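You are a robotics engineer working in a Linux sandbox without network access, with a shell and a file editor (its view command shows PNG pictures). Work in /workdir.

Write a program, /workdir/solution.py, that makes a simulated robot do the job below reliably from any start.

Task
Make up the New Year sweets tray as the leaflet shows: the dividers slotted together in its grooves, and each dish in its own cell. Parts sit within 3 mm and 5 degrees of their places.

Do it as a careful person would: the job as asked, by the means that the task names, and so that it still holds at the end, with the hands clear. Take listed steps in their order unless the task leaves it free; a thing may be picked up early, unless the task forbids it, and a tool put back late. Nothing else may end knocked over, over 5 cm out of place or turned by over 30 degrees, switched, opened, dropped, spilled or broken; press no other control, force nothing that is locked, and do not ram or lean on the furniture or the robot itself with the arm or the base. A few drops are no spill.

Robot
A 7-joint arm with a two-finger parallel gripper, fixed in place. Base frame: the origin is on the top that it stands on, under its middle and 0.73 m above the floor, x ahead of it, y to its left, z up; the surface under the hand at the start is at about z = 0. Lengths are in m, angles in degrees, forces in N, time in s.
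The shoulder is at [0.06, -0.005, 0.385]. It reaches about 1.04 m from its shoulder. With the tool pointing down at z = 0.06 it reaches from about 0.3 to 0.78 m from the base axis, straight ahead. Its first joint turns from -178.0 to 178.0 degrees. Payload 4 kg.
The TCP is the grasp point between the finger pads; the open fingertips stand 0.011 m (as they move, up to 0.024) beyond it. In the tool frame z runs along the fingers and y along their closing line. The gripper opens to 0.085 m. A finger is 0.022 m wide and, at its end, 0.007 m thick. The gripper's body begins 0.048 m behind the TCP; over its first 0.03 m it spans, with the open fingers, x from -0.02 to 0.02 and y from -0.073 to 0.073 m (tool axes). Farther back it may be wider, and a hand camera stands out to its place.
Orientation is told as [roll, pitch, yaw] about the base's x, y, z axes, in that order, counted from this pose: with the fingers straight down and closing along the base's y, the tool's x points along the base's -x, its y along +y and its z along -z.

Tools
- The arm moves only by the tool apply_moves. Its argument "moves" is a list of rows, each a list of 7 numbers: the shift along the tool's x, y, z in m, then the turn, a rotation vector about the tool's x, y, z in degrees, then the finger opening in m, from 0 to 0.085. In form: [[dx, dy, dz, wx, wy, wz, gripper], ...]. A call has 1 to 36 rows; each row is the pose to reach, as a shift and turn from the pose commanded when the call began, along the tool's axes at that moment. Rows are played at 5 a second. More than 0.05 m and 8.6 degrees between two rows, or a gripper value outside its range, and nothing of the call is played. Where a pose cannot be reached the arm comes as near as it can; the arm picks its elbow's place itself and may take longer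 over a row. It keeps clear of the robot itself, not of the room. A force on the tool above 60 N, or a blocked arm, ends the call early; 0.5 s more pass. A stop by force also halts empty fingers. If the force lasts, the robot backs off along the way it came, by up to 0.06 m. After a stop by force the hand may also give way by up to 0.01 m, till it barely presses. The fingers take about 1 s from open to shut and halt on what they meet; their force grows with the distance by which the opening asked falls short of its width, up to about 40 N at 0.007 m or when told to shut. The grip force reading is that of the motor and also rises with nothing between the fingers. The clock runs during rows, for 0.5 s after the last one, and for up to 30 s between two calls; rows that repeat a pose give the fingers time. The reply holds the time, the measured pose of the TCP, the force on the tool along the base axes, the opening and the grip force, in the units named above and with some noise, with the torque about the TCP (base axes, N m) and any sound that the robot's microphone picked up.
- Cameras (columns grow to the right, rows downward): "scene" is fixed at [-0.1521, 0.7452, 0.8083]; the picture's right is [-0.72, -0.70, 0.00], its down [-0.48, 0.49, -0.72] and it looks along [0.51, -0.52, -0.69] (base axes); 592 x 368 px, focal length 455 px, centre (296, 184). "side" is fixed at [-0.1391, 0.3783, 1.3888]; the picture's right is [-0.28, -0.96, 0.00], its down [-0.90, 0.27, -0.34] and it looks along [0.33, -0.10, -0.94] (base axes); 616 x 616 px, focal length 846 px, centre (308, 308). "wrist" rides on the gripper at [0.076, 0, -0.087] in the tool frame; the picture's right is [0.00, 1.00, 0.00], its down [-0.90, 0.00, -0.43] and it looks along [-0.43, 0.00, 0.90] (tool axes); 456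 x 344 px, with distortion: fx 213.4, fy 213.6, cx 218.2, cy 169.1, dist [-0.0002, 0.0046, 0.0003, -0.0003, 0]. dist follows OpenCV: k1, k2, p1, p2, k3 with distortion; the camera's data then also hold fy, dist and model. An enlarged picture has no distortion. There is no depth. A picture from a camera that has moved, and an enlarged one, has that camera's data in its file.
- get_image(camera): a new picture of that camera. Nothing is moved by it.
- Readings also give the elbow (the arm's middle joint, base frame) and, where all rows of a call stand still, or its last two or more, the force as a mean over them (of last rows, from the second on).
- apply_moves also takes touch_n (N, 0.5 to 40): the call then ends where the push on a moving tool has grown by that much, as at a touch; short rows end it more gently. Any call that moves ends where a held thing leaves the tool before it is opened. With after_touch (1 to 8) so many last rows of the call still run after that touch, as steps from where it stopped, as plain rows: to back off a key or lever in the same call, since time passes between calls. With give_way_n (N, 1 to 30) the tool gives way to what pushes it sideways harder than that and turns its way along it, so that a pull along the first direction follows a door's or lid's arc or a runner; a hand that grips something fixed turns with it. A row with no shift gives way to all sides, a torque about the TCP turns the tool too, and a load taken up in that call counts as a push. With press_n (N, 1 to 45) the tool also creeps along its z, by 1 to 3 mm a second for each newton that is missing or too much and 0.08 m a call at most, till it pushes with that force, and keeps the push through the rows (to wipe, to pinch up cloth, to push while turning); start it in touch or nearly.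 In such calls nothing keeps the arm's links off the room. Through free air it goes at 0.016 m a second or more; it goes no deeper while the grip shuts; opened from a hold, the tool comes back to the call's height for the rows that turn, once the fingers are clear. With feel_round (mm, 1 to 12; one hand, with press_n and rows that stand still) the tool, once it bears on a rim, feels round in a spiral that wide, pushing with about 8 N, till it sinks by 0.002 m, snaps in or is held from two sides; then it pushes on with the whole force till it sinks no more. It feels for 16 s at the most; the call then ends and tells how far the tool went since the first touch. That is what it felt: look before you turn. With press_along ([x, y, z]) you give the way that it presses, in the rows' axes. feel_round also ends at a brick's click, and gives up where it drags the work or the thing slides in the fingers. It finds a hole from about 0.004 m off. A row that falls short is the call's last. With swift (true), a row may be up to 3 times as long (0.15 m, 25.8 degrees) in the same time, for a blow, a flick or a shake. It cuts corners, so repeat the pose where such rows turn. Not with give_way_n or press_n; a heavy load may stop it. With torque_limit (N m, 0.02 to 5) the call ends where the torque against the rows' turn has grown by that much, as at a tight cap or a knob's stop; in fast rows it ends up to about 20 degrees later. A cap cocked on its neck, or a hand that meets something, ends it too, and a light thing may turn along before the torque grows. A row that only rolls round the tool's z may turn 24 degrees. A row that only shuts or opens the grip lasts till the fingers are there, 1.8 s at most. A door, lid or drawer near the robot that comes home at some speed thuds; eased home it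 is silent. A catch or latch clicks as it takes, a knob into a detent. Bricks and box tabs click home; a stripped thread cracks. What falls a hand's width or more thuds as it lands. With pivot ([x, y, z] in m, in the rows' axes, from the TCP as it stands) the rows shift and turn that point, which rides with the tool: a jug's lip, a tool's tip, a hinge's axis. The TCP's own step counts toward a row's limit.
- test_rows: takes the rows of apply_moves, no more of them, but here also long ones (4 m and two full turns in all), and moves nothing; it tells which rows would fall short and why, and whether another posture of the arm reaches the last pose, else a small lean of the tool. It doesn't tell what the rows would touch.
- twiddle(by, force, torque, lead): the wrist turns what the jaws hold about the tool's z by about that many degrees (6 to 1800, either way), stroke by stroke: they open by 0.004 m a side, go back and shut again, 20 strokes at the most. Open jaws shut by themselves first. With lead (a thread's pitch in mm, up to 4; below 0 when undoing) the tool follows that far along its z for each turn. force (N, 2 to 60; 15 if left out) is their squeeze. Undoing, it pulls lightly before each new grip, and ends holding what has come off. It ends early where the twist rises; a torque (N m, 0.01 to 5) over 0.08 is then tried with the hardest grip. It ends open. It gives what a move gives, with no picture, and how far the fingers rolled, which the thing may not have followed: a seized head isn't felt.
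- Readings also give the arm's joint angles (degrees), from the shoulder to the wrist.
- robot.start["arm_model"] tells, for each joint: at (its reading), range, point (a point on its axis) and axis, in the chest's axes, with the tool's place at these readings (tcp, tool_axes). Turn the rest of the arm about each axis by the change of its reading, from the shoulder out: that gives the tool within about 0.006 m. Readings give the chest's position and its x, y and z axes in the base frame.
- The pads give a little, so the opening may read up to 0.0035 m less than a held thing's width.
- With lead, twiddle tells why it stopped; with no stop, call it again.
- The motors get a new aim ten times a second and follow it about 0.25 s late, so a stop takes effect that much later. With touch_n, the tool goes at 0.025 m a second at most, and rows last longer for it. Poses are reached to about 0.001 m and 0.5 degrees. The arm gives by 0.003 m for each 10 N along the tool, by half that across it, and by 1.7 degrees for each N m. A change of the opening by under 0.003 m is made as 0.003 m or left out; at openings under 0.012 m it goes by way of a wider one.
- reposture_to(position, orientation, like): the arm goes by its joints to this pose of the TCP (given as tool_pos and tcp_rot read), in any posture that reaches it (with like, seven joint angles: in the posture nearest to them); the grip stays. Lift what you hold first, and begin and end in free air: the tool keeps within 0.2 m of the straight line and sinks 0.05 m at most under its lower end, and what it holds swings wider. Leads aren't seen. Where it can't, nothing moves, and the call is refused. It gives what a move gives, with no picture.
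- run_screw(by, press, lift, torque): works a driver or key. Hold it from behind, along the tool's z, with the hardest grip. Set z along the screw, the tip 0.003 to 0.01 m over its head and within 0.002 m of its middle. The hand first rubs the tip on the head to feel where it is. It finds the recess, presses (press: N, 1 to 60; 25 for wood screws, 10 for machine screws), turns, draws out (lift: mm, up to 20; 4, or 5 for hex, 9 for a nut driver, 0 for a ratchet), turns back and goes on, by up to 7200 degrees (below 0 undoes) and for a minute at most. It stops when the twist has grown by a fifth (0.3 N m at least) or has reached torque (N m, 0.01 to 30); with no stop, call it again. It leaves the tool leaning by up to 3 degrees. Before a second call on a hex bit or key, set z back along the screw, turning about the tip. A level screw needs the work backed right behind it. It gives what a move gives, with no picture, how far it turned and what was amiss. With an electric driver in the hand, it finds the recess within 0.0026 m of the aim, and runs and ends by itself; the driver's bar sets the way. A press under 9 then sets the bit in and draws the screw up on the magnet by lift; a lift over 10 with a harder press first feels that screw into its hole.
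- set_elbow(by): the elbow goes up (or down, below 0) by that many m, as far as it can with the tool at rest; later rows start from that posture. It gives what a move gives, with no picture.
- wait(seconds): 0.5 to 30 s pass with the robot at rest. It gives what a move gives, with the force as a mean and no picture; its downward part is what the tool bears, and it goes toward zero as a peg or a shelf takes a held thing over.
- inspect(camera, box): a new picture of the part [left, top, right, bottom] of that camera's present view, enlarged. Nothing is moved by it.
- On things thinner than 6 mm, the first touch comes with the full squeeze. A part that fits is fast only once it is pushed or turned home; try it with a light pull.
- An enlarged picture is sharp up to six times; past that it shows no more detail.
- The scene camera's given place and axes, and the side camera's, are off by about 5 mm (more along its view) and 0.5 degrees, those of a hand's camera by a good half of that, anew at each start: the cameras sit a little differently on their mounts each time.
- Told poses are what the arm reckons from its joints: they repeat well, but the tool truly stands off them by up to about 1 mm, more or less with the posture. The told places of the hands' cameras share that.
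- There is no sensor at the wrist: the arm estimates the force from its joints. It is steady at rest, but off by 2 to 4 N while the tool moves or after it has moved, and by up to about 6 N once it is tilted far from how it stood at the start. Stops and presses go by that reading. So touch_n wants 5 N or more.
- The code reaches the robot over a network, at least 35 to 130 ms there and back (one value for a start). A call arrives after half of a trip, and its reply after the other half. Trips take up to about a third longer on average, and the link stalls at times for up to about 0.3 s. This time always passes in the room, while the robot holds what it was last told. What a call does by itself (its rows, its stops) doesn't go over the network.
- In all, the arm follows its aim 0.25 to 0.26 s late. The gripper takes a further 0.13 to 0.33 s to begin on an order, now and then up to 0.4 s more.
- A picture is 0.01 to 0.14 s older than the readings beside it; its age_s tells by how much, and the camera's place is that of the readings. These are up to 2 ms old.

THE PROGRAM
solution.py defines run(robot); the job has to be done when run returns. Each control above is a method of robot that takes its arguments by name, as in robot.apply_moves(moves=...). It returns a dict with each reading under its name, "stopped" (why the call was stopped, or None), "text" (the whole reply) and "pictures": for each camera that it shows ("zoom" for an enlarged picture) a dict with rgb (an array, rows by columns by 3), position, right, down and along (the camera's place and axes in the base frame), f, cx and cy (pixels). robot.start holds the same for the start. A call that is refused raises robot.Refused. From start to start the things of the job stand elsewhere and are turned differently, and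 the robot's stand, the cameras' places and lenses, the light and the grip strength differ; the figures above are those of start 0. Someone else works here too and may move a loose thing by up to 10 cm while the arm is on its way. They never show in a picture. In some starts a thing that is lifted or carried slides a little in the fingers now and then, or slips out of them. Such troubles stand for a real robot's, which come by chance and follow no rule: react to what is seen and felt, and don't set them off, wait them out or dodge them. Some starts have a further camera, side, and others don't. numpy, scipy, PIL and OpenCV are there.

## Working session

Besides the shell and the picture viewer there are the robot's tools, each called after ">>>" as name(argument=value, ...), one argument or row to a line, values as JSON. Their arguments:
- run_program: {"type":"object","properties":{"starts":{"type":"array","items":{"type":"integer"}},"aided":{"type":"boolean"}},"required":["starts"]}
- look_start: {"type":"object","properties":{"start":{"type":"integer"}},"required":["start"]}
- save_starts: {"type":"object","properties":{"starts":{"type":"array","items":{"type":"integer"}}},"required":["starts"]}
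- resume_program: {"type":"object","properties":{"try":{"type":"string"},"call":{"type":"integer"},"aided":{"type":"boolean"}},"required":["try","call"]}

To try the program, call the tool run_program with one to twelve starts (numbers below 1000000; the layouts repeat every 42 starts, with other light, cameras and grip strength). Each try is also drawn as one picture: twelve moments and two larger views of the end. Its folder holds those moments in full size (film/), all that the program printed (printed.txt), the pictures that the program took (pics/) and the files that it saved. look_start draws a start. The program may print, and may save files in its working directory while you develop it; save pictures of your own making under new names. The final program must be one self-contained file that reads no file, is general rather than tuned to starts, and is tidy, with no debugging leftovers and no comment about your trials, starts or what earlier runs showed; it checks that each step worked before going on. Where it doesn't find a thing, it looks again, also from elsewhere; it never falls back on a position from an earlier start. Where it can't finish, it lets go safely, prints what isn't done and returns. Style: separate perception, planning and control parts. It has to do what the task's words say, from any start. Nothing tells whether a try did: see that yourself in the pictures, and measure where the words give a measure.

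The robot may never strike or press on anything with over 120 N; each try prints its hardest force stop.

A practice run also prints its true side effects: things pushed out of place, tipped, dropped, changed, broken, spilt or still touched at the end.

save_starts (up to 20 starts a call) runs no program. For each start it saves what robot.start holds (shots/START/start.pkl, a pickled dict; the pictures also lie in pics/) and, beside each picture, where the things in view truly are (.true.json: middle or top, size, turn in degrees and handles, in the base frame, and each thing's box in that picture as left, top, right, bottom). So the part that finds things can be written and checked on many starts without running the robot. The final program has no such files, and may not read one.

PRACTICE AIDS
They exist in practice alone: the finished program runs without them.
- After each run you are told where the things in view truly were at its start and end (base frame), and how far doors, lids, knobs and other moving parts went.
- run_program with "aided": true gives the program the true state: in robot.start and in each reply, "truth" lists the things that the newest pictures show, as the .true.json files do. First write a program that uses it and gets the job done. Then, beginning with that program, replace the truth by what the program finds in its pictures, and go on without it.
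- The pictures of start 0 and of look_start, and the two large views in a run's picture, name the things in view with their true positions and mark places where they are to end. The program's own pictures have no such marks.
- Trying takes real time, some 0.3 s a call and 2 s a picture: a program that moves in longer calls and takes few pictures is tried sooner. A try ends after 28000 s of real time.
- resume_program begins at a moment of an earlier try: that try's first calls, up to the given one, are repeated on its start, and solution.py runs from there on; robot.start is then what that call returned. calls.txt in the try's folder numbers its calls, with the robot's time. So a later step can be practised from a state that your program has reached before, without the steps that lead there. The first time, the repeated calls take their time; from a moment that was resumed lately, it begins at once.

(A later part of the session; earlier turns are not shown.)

```bash
cd /workdir && cat src/p0_header.py src/p1_geometry.py src/p2a_camera.py
```

```text
"""Makes up the New Year sweets tray as its leaflet shows."""

import itertools
from contextlib import suppress
from dataclasses import dataclass, field
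from functools import lru_cache, partial

import cv2
import numpy as np
from scipy import ndimage
from scipy.optimize import least_squares, linear_sum_assignment
from scipy.spatial.transform import Rotation

# The robot (m, degrees).
SHOULDER = np.array([0.06, 0.0, 0.385])
UPPER_ARM, FOREARM, TOOL_LENGTH = 0.421, 0.314, 0.31
MID_TWIST = -178.0  # the tool's yaw, counted from the arm's bearing, with the last joint centred
FULL_OPENING = 0.085
NEAREST_WRIST, FARTHEST_WRIST = 0.252, 0.715  # from the shoulder
CAMERA_PLACE = np.array([0.076, 0.0, -0.087])

TOLERANCE = 0.0022  # how far off its place a part may be measured

# The kit (m). Heights count from the table.
BOARD_SIZE = np.array([0.32, 0.86])
BOARD_TOP, BOARD_LIP = 0.012, 0.021
TRAY_SIZE = np.array([0.165, 0.24])
TRAY_WALL, TRAY_FLOOR, TRAY_RIM = 0.010, 0.024, 0.054
CELL_PITCH = 0.075
CELLS = CELL_PITCH * np.array([(x, y, 0) for x in (0.5, -0.5) for y in (1, 0, -1)])  # far row first, from the left
LONG, SHORT = 0.227, 0.152
DIVIDER_LENGTHS = (LONG, SHORT, SHORT)
DIVIDER_THICKNESS, DIVIDER_HEIGHT, DIVIDER_CHAMFER = 0.005, 0.030, 0.0015
RACK_FLOOR, RACK_HEIGHT = 0.004, 0.014
RACK_BLOCKS = {LONG: (0.082, 0.016, 0.036), SHORT: (0.05, 0.016, 0.06)}  # from the middle, along, across
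DISH_RADIUS, DISH_HEIGHT, DISH_WALL = 0.028, 0.044, 0.002
DISH_PROFILE = ((0.028, 0.022), (0.0273, -0.014), (0.022, -0.022))  # radius at height over the middle
LEAFLET_SIZE, LEAFLET_SLOPE = np.array([0.323, 0.42, 0.02]), 55.0
PANEL_SIZE = np.array([0.094, 0.139])  # the leaflet's drawing of the tray from above
PANEL_PLACE = np.array([-0.093, -0.126, 0.01])  # from the leaflet's middle: up its slope, to the left, to its face


# ----------------------------------------------------------------------------
# Geometry
# ----------------------------------------------------------------------------

UP = np.array([0.0, 0.0, 1.0])
TOOL_DOWN = np.diag([-1.0, 1.0, -1.0])


def unit(vector):
    vector = np.asarray(vector, float)
    return vector / np.maximum(np.linalg.norm(vector, axis=-1, keepdims=True), 1e-12)


def turn(rotation_vector):
    """The matrix of a rotation vector in degrees."""
    return Rotation.from_rotvec(rotation_vector, degrees=True).as_matrix()


def angle_between(start, end):
    return float(np.degrees(np.arctan2(np.linalg.norm(np.cross(start, end)), np.dot(start, end))))


def turn_between(start, end):
    """The shortest rotation vector, in degrees, that takes one direction to another."""
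    axis = np.cross(start, end)
    if np.linalg.norm(axis) < 1e-9:
        axis = np.cross(start, np.eye(3)[np.abs(start).argmin()])
    return unit(axis) * angle_between(start, end)


def heading(degrees):
    """The level direction at this angle from the base's x axis."""
    return np.array([np.cos(np.radians(degrees)), np.sin(np.radians(degrees)), 0.0])


def bearing(vector):
    """The angle of a vector about the vertical, in degrees."""
    return float(np.degrees(np.arctan2(vector[1], vector[0])))


def wrapped(angle, about=0.0, period=360.0):
    """The equivalent of an angle that lies nearest to another."""
    return about + (angle - about + period / 2) % period - period / 2


def level(point, height):
    return np.array([point[0], point[1], height])


def gap(first, second):
    """The level distance between two points."""
    return float(np.hypot(first[0] - second[0], first[1] - second[1]))


class Pose:
    """A pose of the tool: the TCP's place, a yaw that counts whole turns, and a lean."""

    def __init__(self, place, yaw, lean=(0.0, 0.0, 0.0)):
        self.place = np.array(place, float)
        self.yaw = float(yaw)
        self.lean = np.array(lean, float)
        self.axes = turn(self.lean) @ turn(UP * self.yaw) @ TOOL_DOWN

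    @classmethod
    def from_axes(cls, place, axes, twist=0.0):
        """The pose with these axes that winds the wrist nearest to the given twist."""
        lean = turn_between(-UP, axes[:, 2])
        pose = cls(place, bearing((turn(-lean) @ axes @ TOOL_DOWN)[:, 0]), lean)
        return cls(place, pose.yaw - pose.twist + wrapped(pose.twist, twist), lean)

    @property
    def tilt(self):
        return float(np.linalg.norm(self.lean))

    @property
    def reach(self):
        """The way from the shoulder to the wrist."""
        return self.place - TOOL_LENGTH * self.axes[:, 2] - SHOULDER

    @property
    def twist(self):
        """About how far the wrist's joints are wound from their middle."""
        return self.yaw - bearing(self.reach) - MID_TWIST

    def at(self, place):
        return Pose(place, self.yaw, self.lean)

    def shifted(self, shift):
        return self.at(self.place + shift)

    def backed(self, distance):
        return self.shifted(-distance * self.axes[:, 2])

    def at_height(self, height):
        return self.at(level(self.place, height))

    def toward(self, other, share):
        return Pose(self.place + share * (other.place - self.place),
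                    self.yaw + share * (other.yaw - self.yaw),
                    self.lean + share * (other.lean - self.lean))

    def swing_to(self, other):
        """A bound on the angle that the tool turns through on the way to another pose."""
        return abs(other.yaw - self.yaw) + float(np.linalg.norm(other.lean - self.lean))

    def to_base(self, points):
        return self.place + np.asarray(points) @ self.axes.T

    def to_own(self, points):
        return (np.asarray(points) - self.place) @ self.axes


def fingertip(opening):
    """How far the fingertips stand beyond the TCP; they swing forward on a link as they shut."""
    return 0.011 + np.sqrt(0.0572 ** 2 - (opening / 2 - 0.0053) ** 2) - 0.0434


@dataclass
class Body:
    """A rigid thing: its middle, its own axes as columns, and its extent along them."""
    centre: np.ndarray
    axes: np.ndarray
    size: np.ndarray

    @classmethod
    def standing(cls, centre, yaw, size):
        return cls(np.array(centre, float), turn(UP * yaw), np.array(size, float))

    @property
    def yaw(self):
        return bearing(self.axes[:, 0])

    @property
    def up(self):
        return self.axes[:, 2]

    @property
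    def tilt(self):
        return angle_between(self.up, UP)

    @property
    def roll(self):
        """How far the body is turned about its own x axis from standing."""
        return float(np.degrees(np.arctan2(self.axes[2, 1], self.axes[2, 2])))

    def to_base(self, points):
        return self.centre + np.asarray(points) @ self.axes.T

    def to_own(self, points):
        return (np.asarray(points) - self.centre) @ self.axes

    def corners(self, margin=0.0):
        return self.to_base(np.array(list(itertools.product((-1, 1), repeat=3))) * (self.size / 2 + margin))

    def moved(self, shift, rotation=np.eye(3)):
        """The body shifted, and turned about its middle, along the base's axes."""
        return Body(self.centre + shift, rotation @ self.axes, self.size)

    def rolled(self, angle, height=0.0):
        """The body turned about a line along its x axis, at this height over its middle."""
        axes = self.axes @ turn((angle, 0, 0))
        return Body(self.centre + height * (self.up - axes[:, 2]), axes, self.size)

    def carried(self, start, end):
        """Where the body goes when the tool or the body that bears it moves from one pose to another."""
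        return Body(end.to_base(start.to_own(self.centre)), end.axes @ start.axes.T @ self.axes, self.size)

    def box_distance(self, points):
        beyond = np.abs(self.to_own(points)) - self.size / 2
        return np.linalg.norm(np.maximum(beyond, 0), axis=-1) + np.minimum(beyond.max(axis=-1), 0)

    def cylinder_distance(self, points):
        own = self.to_own(points)
        beyond = np.stack([np.hypot(own[..., 0], own[..., 1]), np.abs(own[..., 2])], axis=-1) - self.size[1:] / 2
        return np.linalg.norm(np.maximum(beyond, 0), axis=-1) + np.minimum(beyond.max(axis=-1), 0)


def dish_at(centre, up=UP):
    """A dish with its mouth facing along up."""
    return Body(np.array(centre, float), turn(turn_between(UP, unit(up))),
                np.array([2 * DISH_RADIUS, 2 * DISH_RADIUS, DISH_HEIGHT]))


def circle(radius, height, count=48):
    angles = np.arange(count) * 2 * np.pi / count
    return np.stack([radius * np.cos(angles), radius * np.sin(angles), np.full(count, height)], axis=1)


def hand_parts(opening):
    """The gripper as tapered blocks in the tool frame, each an array of 2 x 2 x 2 corners."""
    half, tip = opening / 2, fingertip(opening)

    def block(half_width, front, back):
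        return np.array([[[(x, y, z) for x in (-half_width, half_width)] for y in (inner, outer)]
                         for inner, outer, z in (front, back)])

    finger = [block(0.011, (half, half + 0.007, tip), (half, half + 0.007, tip - 0.038)),
              block(0.008, (half, half + 0.0135, tip - 0.005), (half, half + 0.0145, tip - 0.040)),
              block(0.0195, (half, half + 0.016, tip - 0.037), (0.004, 0.024, -0.075)),
              block(0.014, (half + 0.01, half + 0.034, tip - 0.043), (0.02, 0.073, -0.075))]
    palm = block(0.018, (-0.02, 0.02, -0.052), (-0.045, 0.045, -0.078))
    return finger + [part * [1, -1, 1] for part in finger] + [palm]


# ----------------------------------------------------------------------------
# Perception: pictures, colours and outlines
# ----------------------------------------------------------------------------

WOOD_CHROMA = np.array([0.08, -0.28])

# Hue (degrees), its tolerance, and the band of saturation, in the chroma plane of View.tones.
# A dish's glossy wall takes on some of the board's colour; its lip doesn't.
PAINTS = {
    "wood": (-74, 16, 0.17, 0.44),
    "red": (-4, 15, 0.40, 3.0),
    "orange": (-58, 12, 0.50, 3.0),
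    "cream": (-79, 18, 0.13, 0.70),
    "pea": (-120, 20, 0.25, 3.0),
    "yellow": (-77, 13, 0.46, 3.0), "yellow lip": (-83, 16, 0.40, 3.0),
    "green": (-130, 34, 0.20, 3.0), "green lip": (-150, 26, 0.22, 3.0),
    "blue": (114, 30, 0.14, 3.0), "blue lip": (130, 28, 0.16, 3.0),
    "purple": (50, 25, 0.18, 3.0), "purple lip": (67, 20, 0.22, 3.0),
    "pink": (4, 28, 0.17, 0.50), "pink lip": (26, 28, 0.13, 0.55),
}
# Each dish, named by its colour, with the colour of its sweets.
SWEETS = {"yellow": "cream", "green": "white", "white": "red",
          "blue": "orange", "pink": "pea", "purple": "cream"}
# The chroma of each dish's filling as the leaflet prints it.
PRINTS = {"yellow": (0.13, -0.42), "green": (0.06, -0.02), "white": (0.87, -0.04),
          "blue": (0.50, -0.65), "pink": (-0.18, -0.54), "purple": (0.09, -0.30)}


def ramp(value, middle, width):
    """A soft step from 0 to 1."""
    return np.clip(0.5 + (value - middle) / width, 0.0, 1.0)


def likeness(tones, colour):
    """How well tones match a named colour, from 0 to 1."""
    saturation, light = np.hypot(tones[..., 0], tones[..., 1]), tones[..., 2]
    if colour in ("white", "white lip"):
        return ramp(saturation, 0.17, -0.08) * ramp(light, -0.42, 0.25)
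    if colour == "black":
        return ramp(saturation, 0.2, -0.1) * ramp(light, -0.3, -0.4)
    hue, tolerance, least, most = PAINTS[colour]
    off_hue = np.abs(wrapped(np.degrees(np.arctan2(tones[..., 1], tones[..., 0])) - hue))
    return (ramp(off_hue, tolerance, -0.6 * tolerance)
            * ramp(saturation, least, 0.04 + 0.2 * least) * ramp(saturation, most, -0.12))


def log_tones(rgb):
    """Two chroma values and a lightness for each colour; a tint of the light only shifts them."""
    logs = np.log(np.asarray(rgb, np.float32) + 8)
    return np.stack([logs[..., 0] - logs[..., 1], logs[..., 2] - logs[..., 1], logs.mean(axis=-1)], axis=-1)


def sample(image, pixels):
    """The image's values at places between its pixels."""
    if image.ndim == 3:
        return np.stack([sample(image[..., k], pixels) for k in range(image.shape[2])], axis=-1)
    return ndimage.map_coordinates(image, [pixels[..., 1], pixels[..., 0]], order=1, mode="nearest")


@dataclass
class Calibration:
    """What a camera is off by: its mount (a shift and a turn in its own axes) and the tones of grey."""
    mount: np.ndarray = field(default_factory=lambda: np.zeros(6))
    grey: np.ndarray = field(default_factory=lambda: np.array([0.03, -0.03, 5.0]))


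def camera_of(picture):
    """The camera as a picture's data tell it, with right, down and along as its axes."""
    left, _, right = np.linalg.svd(np.stack([picture[key] for key in ("right", "down", "along")], axis=1))
    return Body(np.array(picture["position"], float), left @ right, np.zeros(3))


class View:
    """A picture with its camera. For the wrist camera, hand is the tool's pose and opening."""

    def __init__(self, picture, camera, calibration, hand=None):
        self.rgb = picture["rgb"].astype(np.float32)
        self.camera, self.calibration, self.hand = camera, calibration, hand
        self.size = np.array(self.rgb.shape[1::-1])
        self.focal = np.array([picture["f"], picture.get("fy", picture["f"])])
        self.centre = np.array([picture["cx"], picture["cy"]]) - 0.5
        self.remount(calibration.mount)
        self.hidden = self._hand_mask()
        self.maps = {}

    def remount(self, mount):
        self.place = self.camera.to_base(mount[:3])
        self.axes = self.camera.axes @ Rotation.from_rotvec(mount[3:]).as_matrix()

    def _hand_mask(self):
        mask = np.zeros(self.rgb.shape[:2], np.uint8)
        if self.hand:
            pose, opening = self.hand
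            slack = 0.001 if self.calibration.mount.any() else 0.005
            for part in hand_parts(opening):
                corners = part.reshape(-1, 3)
                corners = corners + slack * np.sign(corners - corners.mean(axis=0))
                cv2.fillConvexPoly(mask, cv2.convexHull(self.project(pose.to_base(corners)).astype(np.int32)), 1)
        return mask > 0

    def project(self, points):
        local = (np.asarray(points) - self.place) @ self.axes
        return self.centre + self.focal * local[..., :2] / np.maximum(local[..., 2:], 1e-3)

    def rays(self, pixels):
        flat = (np.asarray(pixels) - self.centre) / self.focal
        return unit(np.concatenate([flat, np.ones_like(flat[..., :1])], axis=-1) @ self.axes.T)

    def pixel_size(self, points):
        return np.maximum((points - self.place) @ self.axes[:, 2], 1e-3) / self.focal[0]

    def shows(self, pixels):
        """Whether pixels lie in the picture and clear of the hand."""
        index = np.clip(pixels, 0, self.size - 1).round().astype(int)
        inside = np.all((pixels >= 1) & (pixels <= self.size - 2), axis=-1)
        return inside & ~self.hidden[index[..., 1], index[..., 0]]

    def tones(self, rgb):
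        return log_tones(rgb) - self.calibration.grey

    def colour_map(self, colour):
        if colour not in self.maps:
            tones = self.tones(cv2.GaussianBlur(self.rgb, (0, 0), 0.6))
            self.maps[colour] = likeness(tones, colour).astype(np.float32)
        return self.maps[colour]


@dataclass
class Contour:
    """Points on a line round a body, in its own frame, each with a point a little ahead; the body lies to the left.

    The line is the body's edge or, where it has a width, the middle of a narrow band on the body's top.
    """
    points: np.ndarray
    ahead: np.ndarray
    colour: str
    width: float = 0.0


class Outline:
    """Where one view shows a body's contour, looking across it by a span to either side."""

    def __init__(self, view, body, contour, span):
        points = body.to_base(contour.points)
        pixels, scale = view.project(points), view.pixel_size(points)
        along = unit(view.project(body.to_base(contour.ahead)) - pixels)
        normals = np.stack([-along[:, 1], along[:, 0]], axis=1)
        pixel = float(np.median(scale))
        step = max(0.5, span / pixel / 30)
        if contour.width:
            brim = contour.points + contour.width / 2 * unit(np.cross(contour.ahead - contour.points, UP))
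            side = np.maximum(np.abs(np.sum((view.project(body.to_base(brim)) - pixels) * normals, axis=1)), 1.0)
        else:
            side = np.full(len(points), max(1.6, 0.0009 / pixel, 2 * step))
        count = int(np.ceil((span / pixel + side.max()) / step))
        offsets = np.arange(-count, count + 1) * step
        lines = pixels[:, None] + offsets[:, None] * normals[:, None]
        spread = max(1.0, 0.0004 / pixel) * along[:, None]
        rgb = np.mean([sample(view.rgb, lines + k * spread) for k in (-1, 0, 1)], axis=0)
        clear = view.shows(lines).astype(float)

        def aside(values, way):
            places = np.indices(values.shape, dtype=float)
            places[1] += way * side[:, None] / step
            return ndimage.map_coordinates(values, places, order=1)

        slope = ndimage.gaussian_filter1d(rgb, max(1.0, 0.9 / step), axis=1, order=1) / step
        contrast, member = np.sqrt(np.linalg.norm(slope, axis=-1)), likeness(view.tones(rgb), contour.colour)
        if contour.width:
            contrast = (aside(contrast, -1) + aside(contrast, 1)) / 2
        else:
            member = np.maximum(aside(member, -1) - 0.8 * aside(member, 1), 0)
        usable = aside(clear, -1) * aside(clear, 1) > 0.99
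        shifts, scores = best_peaks(contrast, member * usable * (1 - 0.5 * (offsets / offsets[-1]) ** 2))
        found = usable[:, count] & (scores > 0.4)
        self.view, self.in_view = view, int(usable[:, count].sum())
        self.points, self.normals, self.scale = contour.points[found], normals[found], scale[found]
        self.edges = (pixels + (shifts - count)[:, None] * step * normals)[found]

    def misses(self, body):
        """How far, in m, each edge lies off the body's contour."""
        return np.sum((self.edges - self.view.project(body.to_base(self.points))) * self.normals, axis=1) * self.scale


def best_peaks(curves, weights):
    """For each curve, the place of its best peak between the samples, and that peak's weighted height."""
    before, after = np.roll(curves, 1, axis=1), np.roll(curves, -1, axis=1)
    scores = curves * weights * ((curves >= before) & (curves > after))
    best = np.arange(len(curves)), scores.argmax(axis=1)
    fine = 0.5 * (after - before)[best] / np.maximum((2 * curves - before - after)[best], 1e-6)
    return best[1] + np.clip(fine, -1, 1), scores[best]


def outlines_of(views, body, contours_of, span):
    return [Outline(view, body, contour, span) for view in views for contour in contours_of(body, view)
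            if len(contour.points)]


def fit_body(views, body, contours_of, freedom, spans, frame=np.eye(3)):
    """Fits a body to its outlines, searching less widely each time.

    freedom holds about how far it may be shifted (m) and turned (degrees) along the frame's axes.
    Gives the body and the share of its visible outline that the pictures bear out.
    """
    freedom = np.asarray(freedom, float)
    free = np.flatnonzero(freedom)

    def placed(values):
        change = np.zeros(6)
        change[free] = values * freedom[free]
        return body.moved(frame @ change[:3], turn(frame @ change[3:]))

    def misses(values):
        fitted = placed(values)
        return np.concatenate([outline.misses(fitted) for outline in outlines])

    def costs(values, noise):
        off = misses(values) / noise
        return np.append(np.sign(off) * np.sqrt(np.log1p(off ** 2)), 0.5 * values)

    values = np.zeros(len(free))
    for span in spans:
        outlines = outlines_of(views, placed(values), contours_of, span)
        if sum(len(outline.points) for outline in outlines) < 8:
            return body, 0.0
        values = least_squares(costs, values, args=(span / 5,), max_nfev=15).x
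    tolerance = max(0.0004, 0.7 * max(view.pixel_size(body.centre) for view in views))
    agreed = np.sum(np.abs(misses(values)) < tolerance)
    return placed(values), float(agreed / max(sum(outline.in_view for outline in outlines), 20))


def straight_edges(corners, counts, inset):
    """Points along the sides of a polygon, and points a little ahead of them."""
    points, ahead = [], []
    for start, end, count in zip(corners, np.roll(corners, -1, axis=0), counts):
        length = np.linalg.norm(end - start)
        margin = min(inset, 0.3 * length)
        distances = np.linspace(margin, length - margin, count)[:, None]
        points.append(start + distances * (end - start) / length)
        ahead.append(start + (distances + 0.001) * (end - start) / length)
    return np.concatenate(points), np.concatenate(ahead)


def facing_away(points, ahead, eye):
    """Those points of a top face's edges whose side faces are turned away from the eye."""
    hidden = np.sum((eye - points) * np.cross(unit(ahead - points), UP), axis=1) < -0.004
    return points[hidden], ahead[hidden]


def top_corners(size):
    return np.array([[1, -1, 1], [1, 1, 1], [-1, 1, 1], [-1, -1, 1]]) * np.asarray(size) / 2


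def silhouette(points, eye, count):
    """Evenly spread points on the outline of a convex body as seen from the eye, and points ahead."""
    sight = turn(turn_between(UP, unit(points.mean(axis=0) - eye)))
    local = (points - eye) @ sight
    flat = local[:, :2] / local[:, 2:]
    ring = cv2.convexHull(flat.astype(np.float32), clockwise=True, returnPoints=False)[:, 0]
    ring = np.append(ring, ring[0])
    length = np.append(0, np.cumsum(np.linalg.norm(np.diff(flat[ring], axis=0), axis=1)))
    stations = (np.arange(count) + 0.5) / count * length[-1]
    return [np.stack([np.interp(at, length, points[ring, k]) for k in range(3)], axis=1)
            for at in (stations, stations + 0.1 / count * length[-1])]
```

```bash
cd /workdir && cat src/p2b_things.py src/p2c_dishes.py src/p2d_fallen.py
```

```text
# ----------------------------------------------------------------------------
# Perception: the things of the job
# ----------------------------------------------------------------------------

class Plan:
    """The table within the arm's reach, seen from above on a grid."""

    STEP = 0.004
    GRID = np.stack(np.meshgrid(np.arange(0.0, 0.72, STEP), np.arange(-0.6, 1.0, STEP), indexing="ij"), axis=-1)

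    @classmethod
    def points(cls, height):
        return np.dstack([cls.GRID, np.full(cls.GRID.shape[:2], height)])

    @classmethod
    def near(cls, point, distance):
        return np.linalg.norm(cls.GRID - point[:2], axis=-1) < distance

    @classmethod
    def paint(cls, views, colour, height, shift=0.0):
        """The colour's likeness at this height, mostly from the views that look down most steeply."""
        points = cls.points(height) + (shift, shift, 0)
        total, weights = np.zeros((2,) + points.shape[:2], np.float32)
        for view in views:
            pixels = view.project(points)
            weight = view.shows(pixels) * unit(view.place - points)[..., 2] ** 12
            total += weight * sample(view.colour_map(colour), pixels)
            weights += weight
        return total / np.maximum(weights, 1e-12)

    @classmethod
    def mean_over(cls, values, size, yaw, hole=(0.0, 0.0)):
        """The mean of the values over a turned rectangle, less a hole, about each place."""
        reach = int(np.hypot(*size) / 2 / cls.STEP) + 2
        offsets = np.stack(np.meshgrid(*[np.arange(-reach, reach + 1) * cls.STEP] * 2, indexing="ij"), axis=-1)
        own = np.abs(offsets @ turn(UP * yaw)[:2, :2])
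        outer, inner = (ramp(own, np.array(s) / 2, -cls.STEP).prod(axis=-1) * any(s) for s in (size, hole))
        kernel = (outer - inner).astype(np.float32)
        return cv2.filter2D(values, -1, kernel / kernel.sum(), borderType=cv2.BORDER_CONSTANT)

    @classmethod
    def best(cls, score_at, yaws):
        """The highest score over all places and these yaws, with its place and yaw."""
        found = []
        for yaw in yaws:
            score = score_at(yaw)
            index = np.unravel_index(score.argmax(), score.shape)
            found.append((float(score[index]), cls.GRID[index], float(yaw)))
        return max(found, key=lambda item: item[0])


def spot_tray(view):
    """The tray, roughly: a red floor in a dark frame."""
    red, black = (Plan.paint([view], colour, TRAY_RIM) for colour in ("red", "black"))
    inner = TRAY_SIZE - 2 * TRAY_WALL

    def score_at(yaw):
        return (Plan.mean_over(red, inner, yaw) - Plan.mean_over(red, TRAY_SIZE + 0.03, yaw, TRAY_SIZE)
                + 0.5 * Plan.mean_over(black, TRAY_SIZE, yaw, inner))

    score, place, yaw = Plan.best(score_at, np.arange(-90, 90, 5))
    if score < 0.6:
        return None
    height = TRAY_RIM - BOARD_TOP
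    return Body.standing(level(place, TRAY_RIM - height / 2), yaw, np.append(TRAY_SIZE, height))


def tray_contours(tray, view):
    """The outer edges of the rim that stand out against the board."""
    rim = straight_edges(top_corners(tray.size), (40, 28, 40, 28), 0.006)
    return [Contour(*facing_away(*rim, tray.to_own(view.place)), "black")]


def fit_tray(views, tray, spans=(0.004, 0.002)):
    return fit_body(views, tray, tray_contours, (spans[0], spans[0], 0, 0, 0, 2), spans)


def balance_colours(views, tray, calibration):
    """Takes the tones of grey from the wood round the tray."""
    ring = tray.to_base(straight_edges(top_corners(tray.size + 0.06), (40,) * 4, 0.0)[0])
    ring[:, 2] = BOARD_TOP
    tones = np.concatenate([log_tones(sample(view.rgb, view.project(ring)[view.shows(view.project(ring))]))
                            for view in views])
    calibration.grey = np.median(tones, axis=0) - np.append(WOOD_CHROMA, -0.1)


def calibrate(views, tray, calibration):
    """Finds the wrist camera's mount together with the tray, from views of it from several sides."""
    spread = np.array([0.003] * 3 + [0.005] * 3 + [0.02, 0.02, 3.0])

    def placed(values):
        change = values * spread
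        for view in views:
            view.remount(change[:6])
        return tray.moved(np.append(change[6:8], 0), turn(UP * change[8]))

    def misses(values):
        fitted = placed(values)
        return np.concatenate([outline.misses(fitted) for outline in outlines])

    values = np.zeros(9)
    for span in (0.014, 0.006, 0.003, 0.002):
        outlines = outlines_of(views, placed(values), tray_contours, span)
        values = least_squares(lambda v: np.append(misses(v) / (span / 8), 2 * v), values, loss="soft_l1").x
    if np.sum(np.abs(misses(values)) < 0.0007) < 0.6 * max(sum(o.in_view for o in outlines), 200):
        return None
    calibration.mount = values[:6] * spread[:6]
    return placed(values)


def find_board(views, tray):
    """The board: pale wood on the dark table."""
    wood = Plan.paint(views, "wood", BOARD_TOP)

    def score_at(yaw):
        return (Plan.mean_over(wood, BOARD_SIZE, yaw, BOARD_SIZE - 0.05)
                - Plan.mean_over(wood, BOARD_SIZE + 0.05, yaw, BOARD_SIZE))

    score, place, yaw = Plan.best(score_at, tray.yaw + np.arange(-90, 90, 3))
    if score < 0.35:
        return None
    board = Body.standing(level(place, BOARD_TOP / 2), yaw, np.append(BOARD_SIZE, BOARD_TOP))
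    contour = Contour(*straight_edges(top_corners(board.size), (60, 30, 60, 30), 0.01), "wood")
    return fit_body(views, board, lambda *_: [contour], (0.01, 0.01, 0, 0, 0, 2), (0.012, 0.006))[0]


def spot_divider(views, length, free):
    """The likeliest standing divider of this length where the plan is free; None where there is none."""
    top = BOARD_TOP + RACK_FLOOR + DIVIDER_HEIGHT
    red = np.max([Plan.paint(views, "red", top - 0.003, shift) for shift in (-0.0015, 0, 0.0015)], axis=0)
    red = (red * free).astype(np.float32)

    def score_at(yaw):
        middle = Plan.mean_over(red, (0.6 * length, 0.008), yaw)
        ends = Plan.mean_over(red, (length, 0.008), yaw, (0.6 * length, 0.008))
        return (np.minimum(middle, ends) - Plan.mean_over(red, (length + 0.04, 0.008), yaw, (length, 0.008))
                - Plan.mean_over(red, (length, 0.07), yaw, (length, 0.045)))

    findings = []
    for _ in range(3):
        score, place, yaw = Plan.best(score_at, np.arange(-90, 90, 3))
        guess = Body.standing(level(place, top - DIVIDER_HEIGHT / 2), yaw, (length, DIVIDER_THICKNESS, DIVIDER_HEIGHT))
        red[guess.box_distance(Plan.points(guess.centre[2])) < 0.02] = 0
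        divider, share = fit_body(views, guess, divider_contours, (0.005, 0.005, 0, 0, 0, 3), (0.008, 0.004))
        findings.append((score * share, divider))
    certainty, divider = max(findings, key=lambda finding: finding[0])
    return divider if certainty > 0.15 else None


def rack_under(divider):
    """The two blocks that a divider stands in."""
    offset, *size = RACK_BLOCKS[divider.size[0]]
    return [Body.standing(level(divider.to_base((side * offset, 0, 0)), BOARD_TOP + RACK_HEIGHT / 2), divider.yaw,
                          (*size, RACK_HEIGHT)) for side in (-1, 1)]


def divider_contours(divider, view):
    """The top of a divider as a band, and those of its ends that stand out against the ground."""
    length, width, height = divider.size
    middle = np.linspace((0.005 - length / 2, 0, height / 2), (length / 2 - 0.005, 0, height / 2), 80)
    ends = straight_edges(top_corners(divider.size - (DIVIDER_CHAMFER, 0, 0)), (6, 0, 6, 0), 0.002)
    return [Contour(middle, middle + (0.001, 0, 0), "red", width),
            Contour(*facing_away(*ends, divider.to_own(view.place)), "red")]


def fit_divider(views, divider):
    """A standing divider as close views show it, set square in its rack where it all but is so; else None."""
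    divider, share = fit_body(views, divider, divider_contours, (0.006, 0.006, 0.003, 0, 3, 3),
                              (0.008, 0.003, 0.0015), divider.axes)
    racked = BOARD_TOP + RACK_FLOOR + DIVIDER_HEIGHT / 2
    if divider.tilt < 2 and abs(divider.centre[2] - racked) < 0.0025:
        divider = Body.standing(level(divider.centre, racked), divider.yaw, divider.size)
    return divider if share > 0.6 else None


def find_leaflet(view):
    """The leaflet, placed by the black frame of its drawing of the tray from above."""
    green = cv2.GaussianBlur(view.rgb[..., 1], (0, 0), 0.7)
    paper = cv2.dilate(green, np.ones((9, 9), np.uint8))
    rise = np.sin(np.radians(LEAFLET_SLOPE))
    heights = rise * (LEAFLET_SIZE[0] / 2 + PANEL_PLACE[0] + PANEL_SIZE[0] / 2 * np.array([-1, -1, 1, 1]))
    for darkness in (0.5, 0.4, 0.6, 0.3):
        for outline in cv2.findContours((green < darkness * paper).astype(np.uint8),
                                        cv2.RETR_LIST, cv2.CHAIN_APPROX_SIMPLE)[0]:
            corners = cv2.approxPolyDP(outline, 0.02 * cv2.arcLength(outline, True), True)[:, 0]
            if len(corners) != 4:
                continue
            for first in range(4):
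                rays = view.rays(np.roll(corners, first, axis=0))
                points = view.place + rays * ((heights - view.place[2]) / np.minimum(rays[:, 2], -0.01))[:, None]
                sides = np.roll(points, -1, axis=0) - points
                if (np.abs(np.linalg.norm(sides, axis=1) / np.tile(PANEL_SIZE[::-1], 2) - 1).max() < 0.1
                        and np.abs(unit(sides[0] - sides[2]) @ unit(sides[1] - sides[3])) < 0.1
                        and abs(angle_between(sides[1] - sides[3], UP) + LEAFLET_SLOPE - 90) < 12):
                    across = bearing(sides[0] - sides[2]) + 90
                    axes = turn(UP * wrapped(across, bearing(sides[1]), 180)) @ turn([0, -LEAFLET_SLOPE, 0])
                    return Body(points.mean(axis=0) - axes @ PANEL_PLACE, axes, LEAFLET_SIZE)
    return None


def read_leaflet(view, leaflet):
    """The colour of the dish that the leaflet shows in each of CELLS, or None where it is unclear."""
    def tones_at(points):
        return log_tones(sample(view.rgb, view.project(leaflet.to_base(PANEL_PLACE + points))).mean(axis=-2))

    border = straight_edges(top_corners(np.append(PANEL_SIZE + 0.009, 0)), (10,) * 4, 0.0)[0]
    disc = np.concatenate([circle(radius, 0, 24) for radius in (0.004, 0.008, 0.011)])
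    drawn = tones_at(CELLS[:, None] * PANEL_SIZE[1] / TRAY_SIZE[1] + disc) - tones_at(border)
    costs = np.linalg.norm(drawn[:, None, :2] - np.array(list(PRINTS.values())), axis=-1)
    cells, dishes = linear_sum_assignment(costs ** 2)
    return [list(PRINTS)[k] for k in dishes] if costs[cells, dishes].max() < 0.4 else None


DISH_HULL = np.concatenate([circle(radius, height) for radius, height in DISH_PROFILE])


def dish_contours(colour, dish, view):
    """A dish's lip where the view shows it well; else its silhouette, which the glossy wall makes less sure."""
    eye = dish.to_own(view.place)
    slant = angle_between(unit(eye - UP * DISH_HEIGHT / 2), UP)
    if max(slant, dish.tilt) < 60 and view.pixel_size(dish.centre) < 0.4 * DISH_WALL:
        lip = circle(DISH_RADIUS - DISH_WALL / 2, DISH_HEIGHT / 2, 72)
        return [Contour(lip, lip @ turn(-UP), colour + " lip", DISH_WALL)]
    return [Contour(*silhouette(DISH_HULL, eye, 72), colour)]


def dish_patches():
    """Points on a dish with their normals and areas, and which of them are sweets."""
    top = DISH_HEIGHT / 2
    rings = [(DISH_RADIUS, height, 10, 0, 0.0025) for height in (-0.012, 0.002, 0.016)]
    rings += [(DISH_RADIUS - 0.001, top, 16, 1, 0.0006), (0.015, -top, 6, -1, 0.0018),
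              (0.007, top - 0.004, 4, 1, 0.0005), (0.016, top - 0.004, 8, 1, 0.001)]
    points, normals, areas = [], [], []
    for radius, height, count, facing, area in rings:
        ring = circle(radius, height, count) @ turn(UP * height * 1000)
        points.append(ring)
        normals.append(np.tile(UP * facing, (count, 1)) if facing else unit(ring * [1, 1, 0]))
        areas.append(np.full(count, area / count))
    points = np.concatenate(points)
    return points, np.concatenate(normals), np.concatenate(areas), np.arange(len(points)) >= len(points) - 12


def dish_scores(views, colour, centres, up):
    """How well the views show a dish's colours, and not beyond it, at each of these places."""
    own, normals, areas, sweets = dish_patches()
    axes = dish_at(np.zeros(3), up).axes
    points = centres[:, None] + own @ axes.T
    total, seen = np.zeros((2, len(centres)))
    for view in views:
        paint, pixels = view.colour_map(colour), view.project(points)
        facing = np.sum(unit(view.place - points) * (normals @ axes.T), axis=-1)
        weight = areas * np.maximum(facing - 0.15, 0) * view.shows(pixels)
        match = sample(paint, pixels)
        filling = sample(view.colour_map(SWEETS[colour]), pixels[:, sweets])
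        match[:, sweets] = np.maximum(0.7 * filling, 0.3 * match[:, sweets])
        around = sample(paint, view.project(centres[:, None] + circle(0.045, 0, 12) @ view.axes.T)).mean(axis=1)
        total += np.sum(weight * (match - around[:, None]), axis=1)
        seen += weight.sum(axis=1)
    return total / np.maximum(seen, 0.0012)


def dish_stances():
    """The ways that a dish may rest: where its mouth faces, and its middle's height over the support."""
    stances = [(UP, DISH_HEIGHT / 2), (-UP, DISH_HEIGHT / 2)]
    stances += [(turn(20 * heading(angle)) @ UP, DISH_HEIGHT / 2) for angle in range(0, 360, 60)]
    return stances + [(heading(angle), DISH_RADIUS) for angle in range(0, 360, 30)]


def dish_candidates(views, colour, allowed, count):
    """The places on the plan where a dish's colours stand out most."""
    wall, sweets = (Plan.paint(views, name, 0.045) for name in (colour, SWEETS[colour]))
    wall = Plan.mean_over(wall, (0.07, 0.07), 0) - Plan.mean_over(wall, (0.12, 0.12), 0, (0.1, 0.1))
    score = np.maximum(wall, 0) * (0.4 + Plan.mean_over(sweets, (0.035, 0.035), 0)) * allowed
    peaks = np.argwhere((score == ndimage.maximum_filter(score, 11)) & (score > 0.01))
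    return [Plan.GRID[tuple(index)] for index in sorted(peaks, key=lambda index: -score[tuple(index)])[:count]]


def fit_dish(views, dish, colour, spans=(0.008, 0.004, 0.002, 0.0012)):
    return fit_body(views, dish, partial(dish_contours, colour), (0.01, 0.01, 0.008, 20, 20, 0), spans, dish.axes)


def settled(views, dish, colour, support):
    """A fitted dish, set square on the ground where it all but stands or lies on it."""
    ground = float(support(dish.centre[:2]))
    if dish.tilt < 9 and abs(dish.centre[2] - ground - DISH_HEIGHT / 2) < 0.006:
        dish, spin = dish_at(level(dish.centre, ground + DISH_HEIGHT / 2)), 0
    elif abs(dish.tilt - 90) < 9 and abs(dish.centre[2] - ground - DISH_RADIUS) < 0.006:
        dish, spin = dish_at(level(dish.centre, ground + DISH_RADIUS), level(dish.up, 0)), 5
    else:
        return dish
    return fit_body(views, dish, partial(dish_contours, colour), (0.004, 0.004, 0, 0, 0, spin), (0.003, 0.0015))[0]


def dish_findings(views, colour, allowed, support, tries):
    """Dishes of this colour that the views may show where the plan allows, as (certainty, dish).

    At each place so many stances are tried at the most, the upright one first.
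    """
    offsets = np.array(list(itertools.product(np.arange(-0.02, 0.021, 0.004), repeat=2)))
    for place in dish_candidates(views, colour, allowed, 3):
        places, guesses = place + offsets, []
        for up, height in dish_stances():
            centres = np.column_stack([places, support(places) + height])
            scores = dish_scores(views, colour, centres, up)
            guesses.append((scores.max(), dish_at(centres[scores.argmax()], up)))
        guesses[1:] = sorted(guesses[1:], key=lambda guess: -guess[0])
        for guess in [guess for score, guess in guesses[:tries] if score > 0.1]:
            dish, share = fit_dish(views, guess, colour)
            yield share * dish_scores(views, colour, dish.centre[None], dish.up)[0], dish
            if share > 0.65:
                break


def spot_dishes(views, allowed, support, tries=None):
    """The dishes that the views show, by colour; allowed tells for each colour where on the plan to look."""
    findings = [(certainty, colour, dish) for colour, plan in allowed.items()
                for certainty, dish in dish_findings(views, colour, plan, support, tries) if certainty > 0.1]
    dishes = {}
    for _, colour, dish in sorted(findings, key=lambda finding: -finding[0]):
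        if colour not in dishes and all(gap(dish.centre, other.centre) > 0.04 for other in dishes.values()):
            dishes[colour] = dish
    return {colour: settled(views, dish, colour, support) for colour, dish in dishes.items()}


class EdgeView:
    """The edges of red things in a view, less those of known boxes.

    An edge is a complex number: its size goes up to 1, and its angle is twice that of the edge's normal.
    """

    def __init__(self, view, known):
        self.view = view
        logs = cv2.GaussianBlur(np.log(view.rgb + 20), (0, 0), 0.7)
        down, right = np.gradient(logs, axis=(0, 1))
        edges = np.sum((right + 1j * down) ** 2, axis=-1)
        edges /= ndimage.maximum_filter(np.abs(edges), 5) + 0.04 ** 2
        wanted = cv2.dilate(view.colour_map("red"), np.ones((5, 5), np.uint8)) * ~view.hidden
        for box in known:
            pixels = view.project(box.corners()).round().astype(int)
            for first, second in itertools.combinations(range(8), 2):
                if first ^ second in (1, 2, 4):
                    cv2.line(wanted, pixels[first], pixels[second], 0.3, 2)
        self.edges = np.pad((edges * wanted)[1:-1, 1:-1], 1)

    def support(self, points, directions):
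        """How well the view bears out edges through these points along these directions."""
        pixels = self.view.project(points)
        along = (self.view.project(points + 0.001 * directions) - pixels) @ (1, 1j)
        return np.maximum(-np.real(sample(self.edges, pixels) * np.exp(-2j * np.angle(along))), 0)

    def sight_planes(self, count):
        """The normals of the planes through the camera and the strongest straight lines."""
        rows, columns = np.nonzero(np.abs(self.edges) > 0.3)
        pixels, edges = np.column_stack([columns, rows]) - self.view.centre, self.edges[rows, columns]
        angles, reach = np.radians(np.arange(0, 180, 0.5)), int(self.view.size.sum() + self.view.centre.sum())
        normals = np.column_stack([np.cos(angles), np.sin(angles)])
        votes = np.array([np.bincount((pixels @ normal + reach).round().astype(int),
                                      np.maximum(np.real(edges * np.exp(-2j * angle)), 0) ** 3, 2 * reach)
                          for angle, normal in zip(angles, normals)])
        votes *= votes == ndimage.maximum_filter(votes, (9, 5))
        best, offsets = np.unravel_index(np.argsort(-votes, axis=None)[:count], votes.shape)
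        return unit(np.column_stack([normals[best] * self.view.focal, reach - offsets]) @ self.view.axes.T)


def long_edges(edge_views, length, middle, count):
    """The likeliest straight edges of this length near a point, as their middles and directions."""
    centres, directions = [], []
    for (one, planes), (other, others) in itertools.combinations(
            [(seen.view.place, seen.sight_planes(20)) for seen in edge_views], 2):
        for first, second in itertools.product(planes, others):
            direction = unit(np.cross(first, second))
            if abs(first @ second) < 0.985 and abs(direction[2]) < 0.6:
                directions.append(direction)
                centres.append(np.linalg.solve([first, second, direction],
                                               [first @ one, second @ other, direction @ middle]))
    directions = np.reshape(directions, (-1, 1, 3))
    points = np.reshape(centres, (-1, 1, 3)) + np.arange(-0.25, 0.25, 0.004)[:, None] * directions
    support = sum(seen.support(points, directions) for seen in edge_views) * (np.abs(points[..., 2] - 0.05) < 0.055)
    scores = ndimage.uniform_filter1d(support, int(length / 0.004), axis=1, mode="constant")
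    return [(points[k, scores[k].argmax()], directions[k, 0]) for k in np.argsort(-scores.max(axis=1))[:count]]


def divider_scores(edge_views, size, centres, axes):
    """How well the views bear out a divider's edges and colour in each of these poses."""
    signs = list(itertools.product((-1, 1), repeat=2))
    own = np.array([(x, y, z) for y, z in signs for x in np.linspace(-0.93, 0.93, 12)]
                   + [(x, y, z) for x, y in signs for z in np.linspace(-0.7, 0.7, 4)])
    bounds = np.trunc(own)  # the two faces that meet at each point
    points = centres[:, None] + np.einsum("nij,mj->nmi", axes, own * size / 2)
    inside = centres[:, None] + np.einsum("nij,mj->nmi", axes, own[:24] * size / 2 * (1, 0, 0.6))
    directions = np.einsum("nij,mj->nmi", axes, 1 - np.abs(bounds))
    total = 0.0
    for seen in edge_views:
        eyes = np.einsum("nij,ni->nj", axes, seen.view.place - centres)
        facing = np.any(eyes[:, None] * bounds > size / 2, axis=-1)
        red = sample(seen.view.colour_map("red"), seen.view.project(inside)).mean(axis=1)
        total += np.sum(seen.support(points, directions) * facing, axis=1) / facing.sum(axis=1) * (0.3 + 0.7 * red)
    return total / len(edge_views)


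def refine_divider(edge_views, divider, spread=1.0):
    """Climbs to the pose that the views bear out best by trying poses round it. Gives its score and the divider."""
    spread = spread * np.array([0.01, 0.0015, 0.0015, 8.0, 1.0, 1.0])
    noise = np.random.default_rng(0)
    for narrowing in np.geomspace(1, 0.15, 12):
        changes = noise.normal(size=(120, 6)) * spread * narrowing * (noise.random((120, 6)) < 0.6)
        centres, axes = divider.to_base(changes[:, :3]), divider.axes @ turn(changes[:, 3:])
        scores = divider_scores(edge_views, divider.size, centres, axes)
        change = changes[np.argsort(-scores)[:4]].mean(axis=0)
        divider = Body(divider.to_base(change[:3]), divider.axes @ turn(change[3:]), divider.size)
    return scores.max(), divider


def right_way_up(views, divider):
    """The divider with its z axis toward the edge that belongs on top, as its notches tell."""
    stations, side = ((-CELL_PITCH / 2, CELL_PITCH / 2), 1) if divider.size[0] == LONG else ((0.0,), -1)
    evidence = 0.0
    for view, way in itertools.product(views, (-1, 1)):
        face = np.sign(divider.to_own(view.place)[1]) * DIVIDER_THICKNESS / 2
        strips = [[[(station + shift, face, way * height) for height in (0.005, 0.008, 0.011)]
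                   for shift in np.arange(-0.009, 0.0091, 0.001)] for station in stations]
        tones = np.log(sample(view.rgb, view.project(divider.to_base(strips))) + 20).mean(axis=2)
        bends = np.linalg.norm(tones[:, 6:-6] - (tones[:, :-12] + tones[:, 12:]) / 2, axis=-1).max(axis=1)
        evidence += way * bends.min() * unit(divider.to_own(view.place))[1] ** 2
    return divider if evidence * side > 0 else divider.rolled(180)


def squared(views, divider):
    """A found divider the right way round, and set square where it all but stands or lies flat."""
    lean = wrapped(divider.roll, period=180)
    if abs(lean) < 30:
        divider = divider.rolled(lean - divider.roll)
        return divider.rolled(-lean, DIVIDER_HEIGHT / 2) if abs(lean) < 14 else divider
    divider = right_way_up(views, divider)
    slope = wrapped(divider.roll, period=90)
    return divider.rolled(-slope) if abs(slope) < 10 else divider


def spot_fallen_divider(views, length, middle, known):
    """A divider in any pose near a point and clear of the known boxes; None where the views show none."""
    edge_views = [EdgeView(view, known) for view in views]
    size = np.array([length, DIVIDER_THICKNESS, DIVIDER_HEIGHT])
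    guesses = []
    for centre, direction in long_edges(edge_views, length, middle, 30):
        across = unit(np.cross(UP, direction))
        rolls = turn(np.outer(np.arange(0, 360, 10), direction))
        axes = np.tile(rolls @ np.column_stack([direction, across, np.cross(direction, across)]), (2, 1, 1))
        corners = np.repeat([(0, -1, 1), (0, 1, 1)], len(rolls), axis=0) * size / 2
        centres = centre - np.einsum("nij,nj->ni", axes, corners)
        scores = divider_scores(edge_views, size, centres, axes)
        guesses.append((scores.max(), Body(centres[scores.argmax()], axes[scores.argmax()], size)))

    def is_clear(divider):
        spine = divider.to_base(np.linspace(-size / 2, size / 2, 20) * (1, 0, 0))
        return divider.centre[2] > 0 and all(np.mean(box.box_distance(spine) < 0) < 0.25 for box in known)

    guesses = [guess for _, guess in sorted(guesses, key=lambda guess: -guess[0]) if is_clear(guess)]
    findings = [refine_divider(edge_views, guess) for guess in guesses[:8]]
    score, divider = max(findings, key=lambda finding: finding[0] * is_clear(finding[1]), default=(0, None))
    return squared(views, divider) if score > 0.2 else None
```

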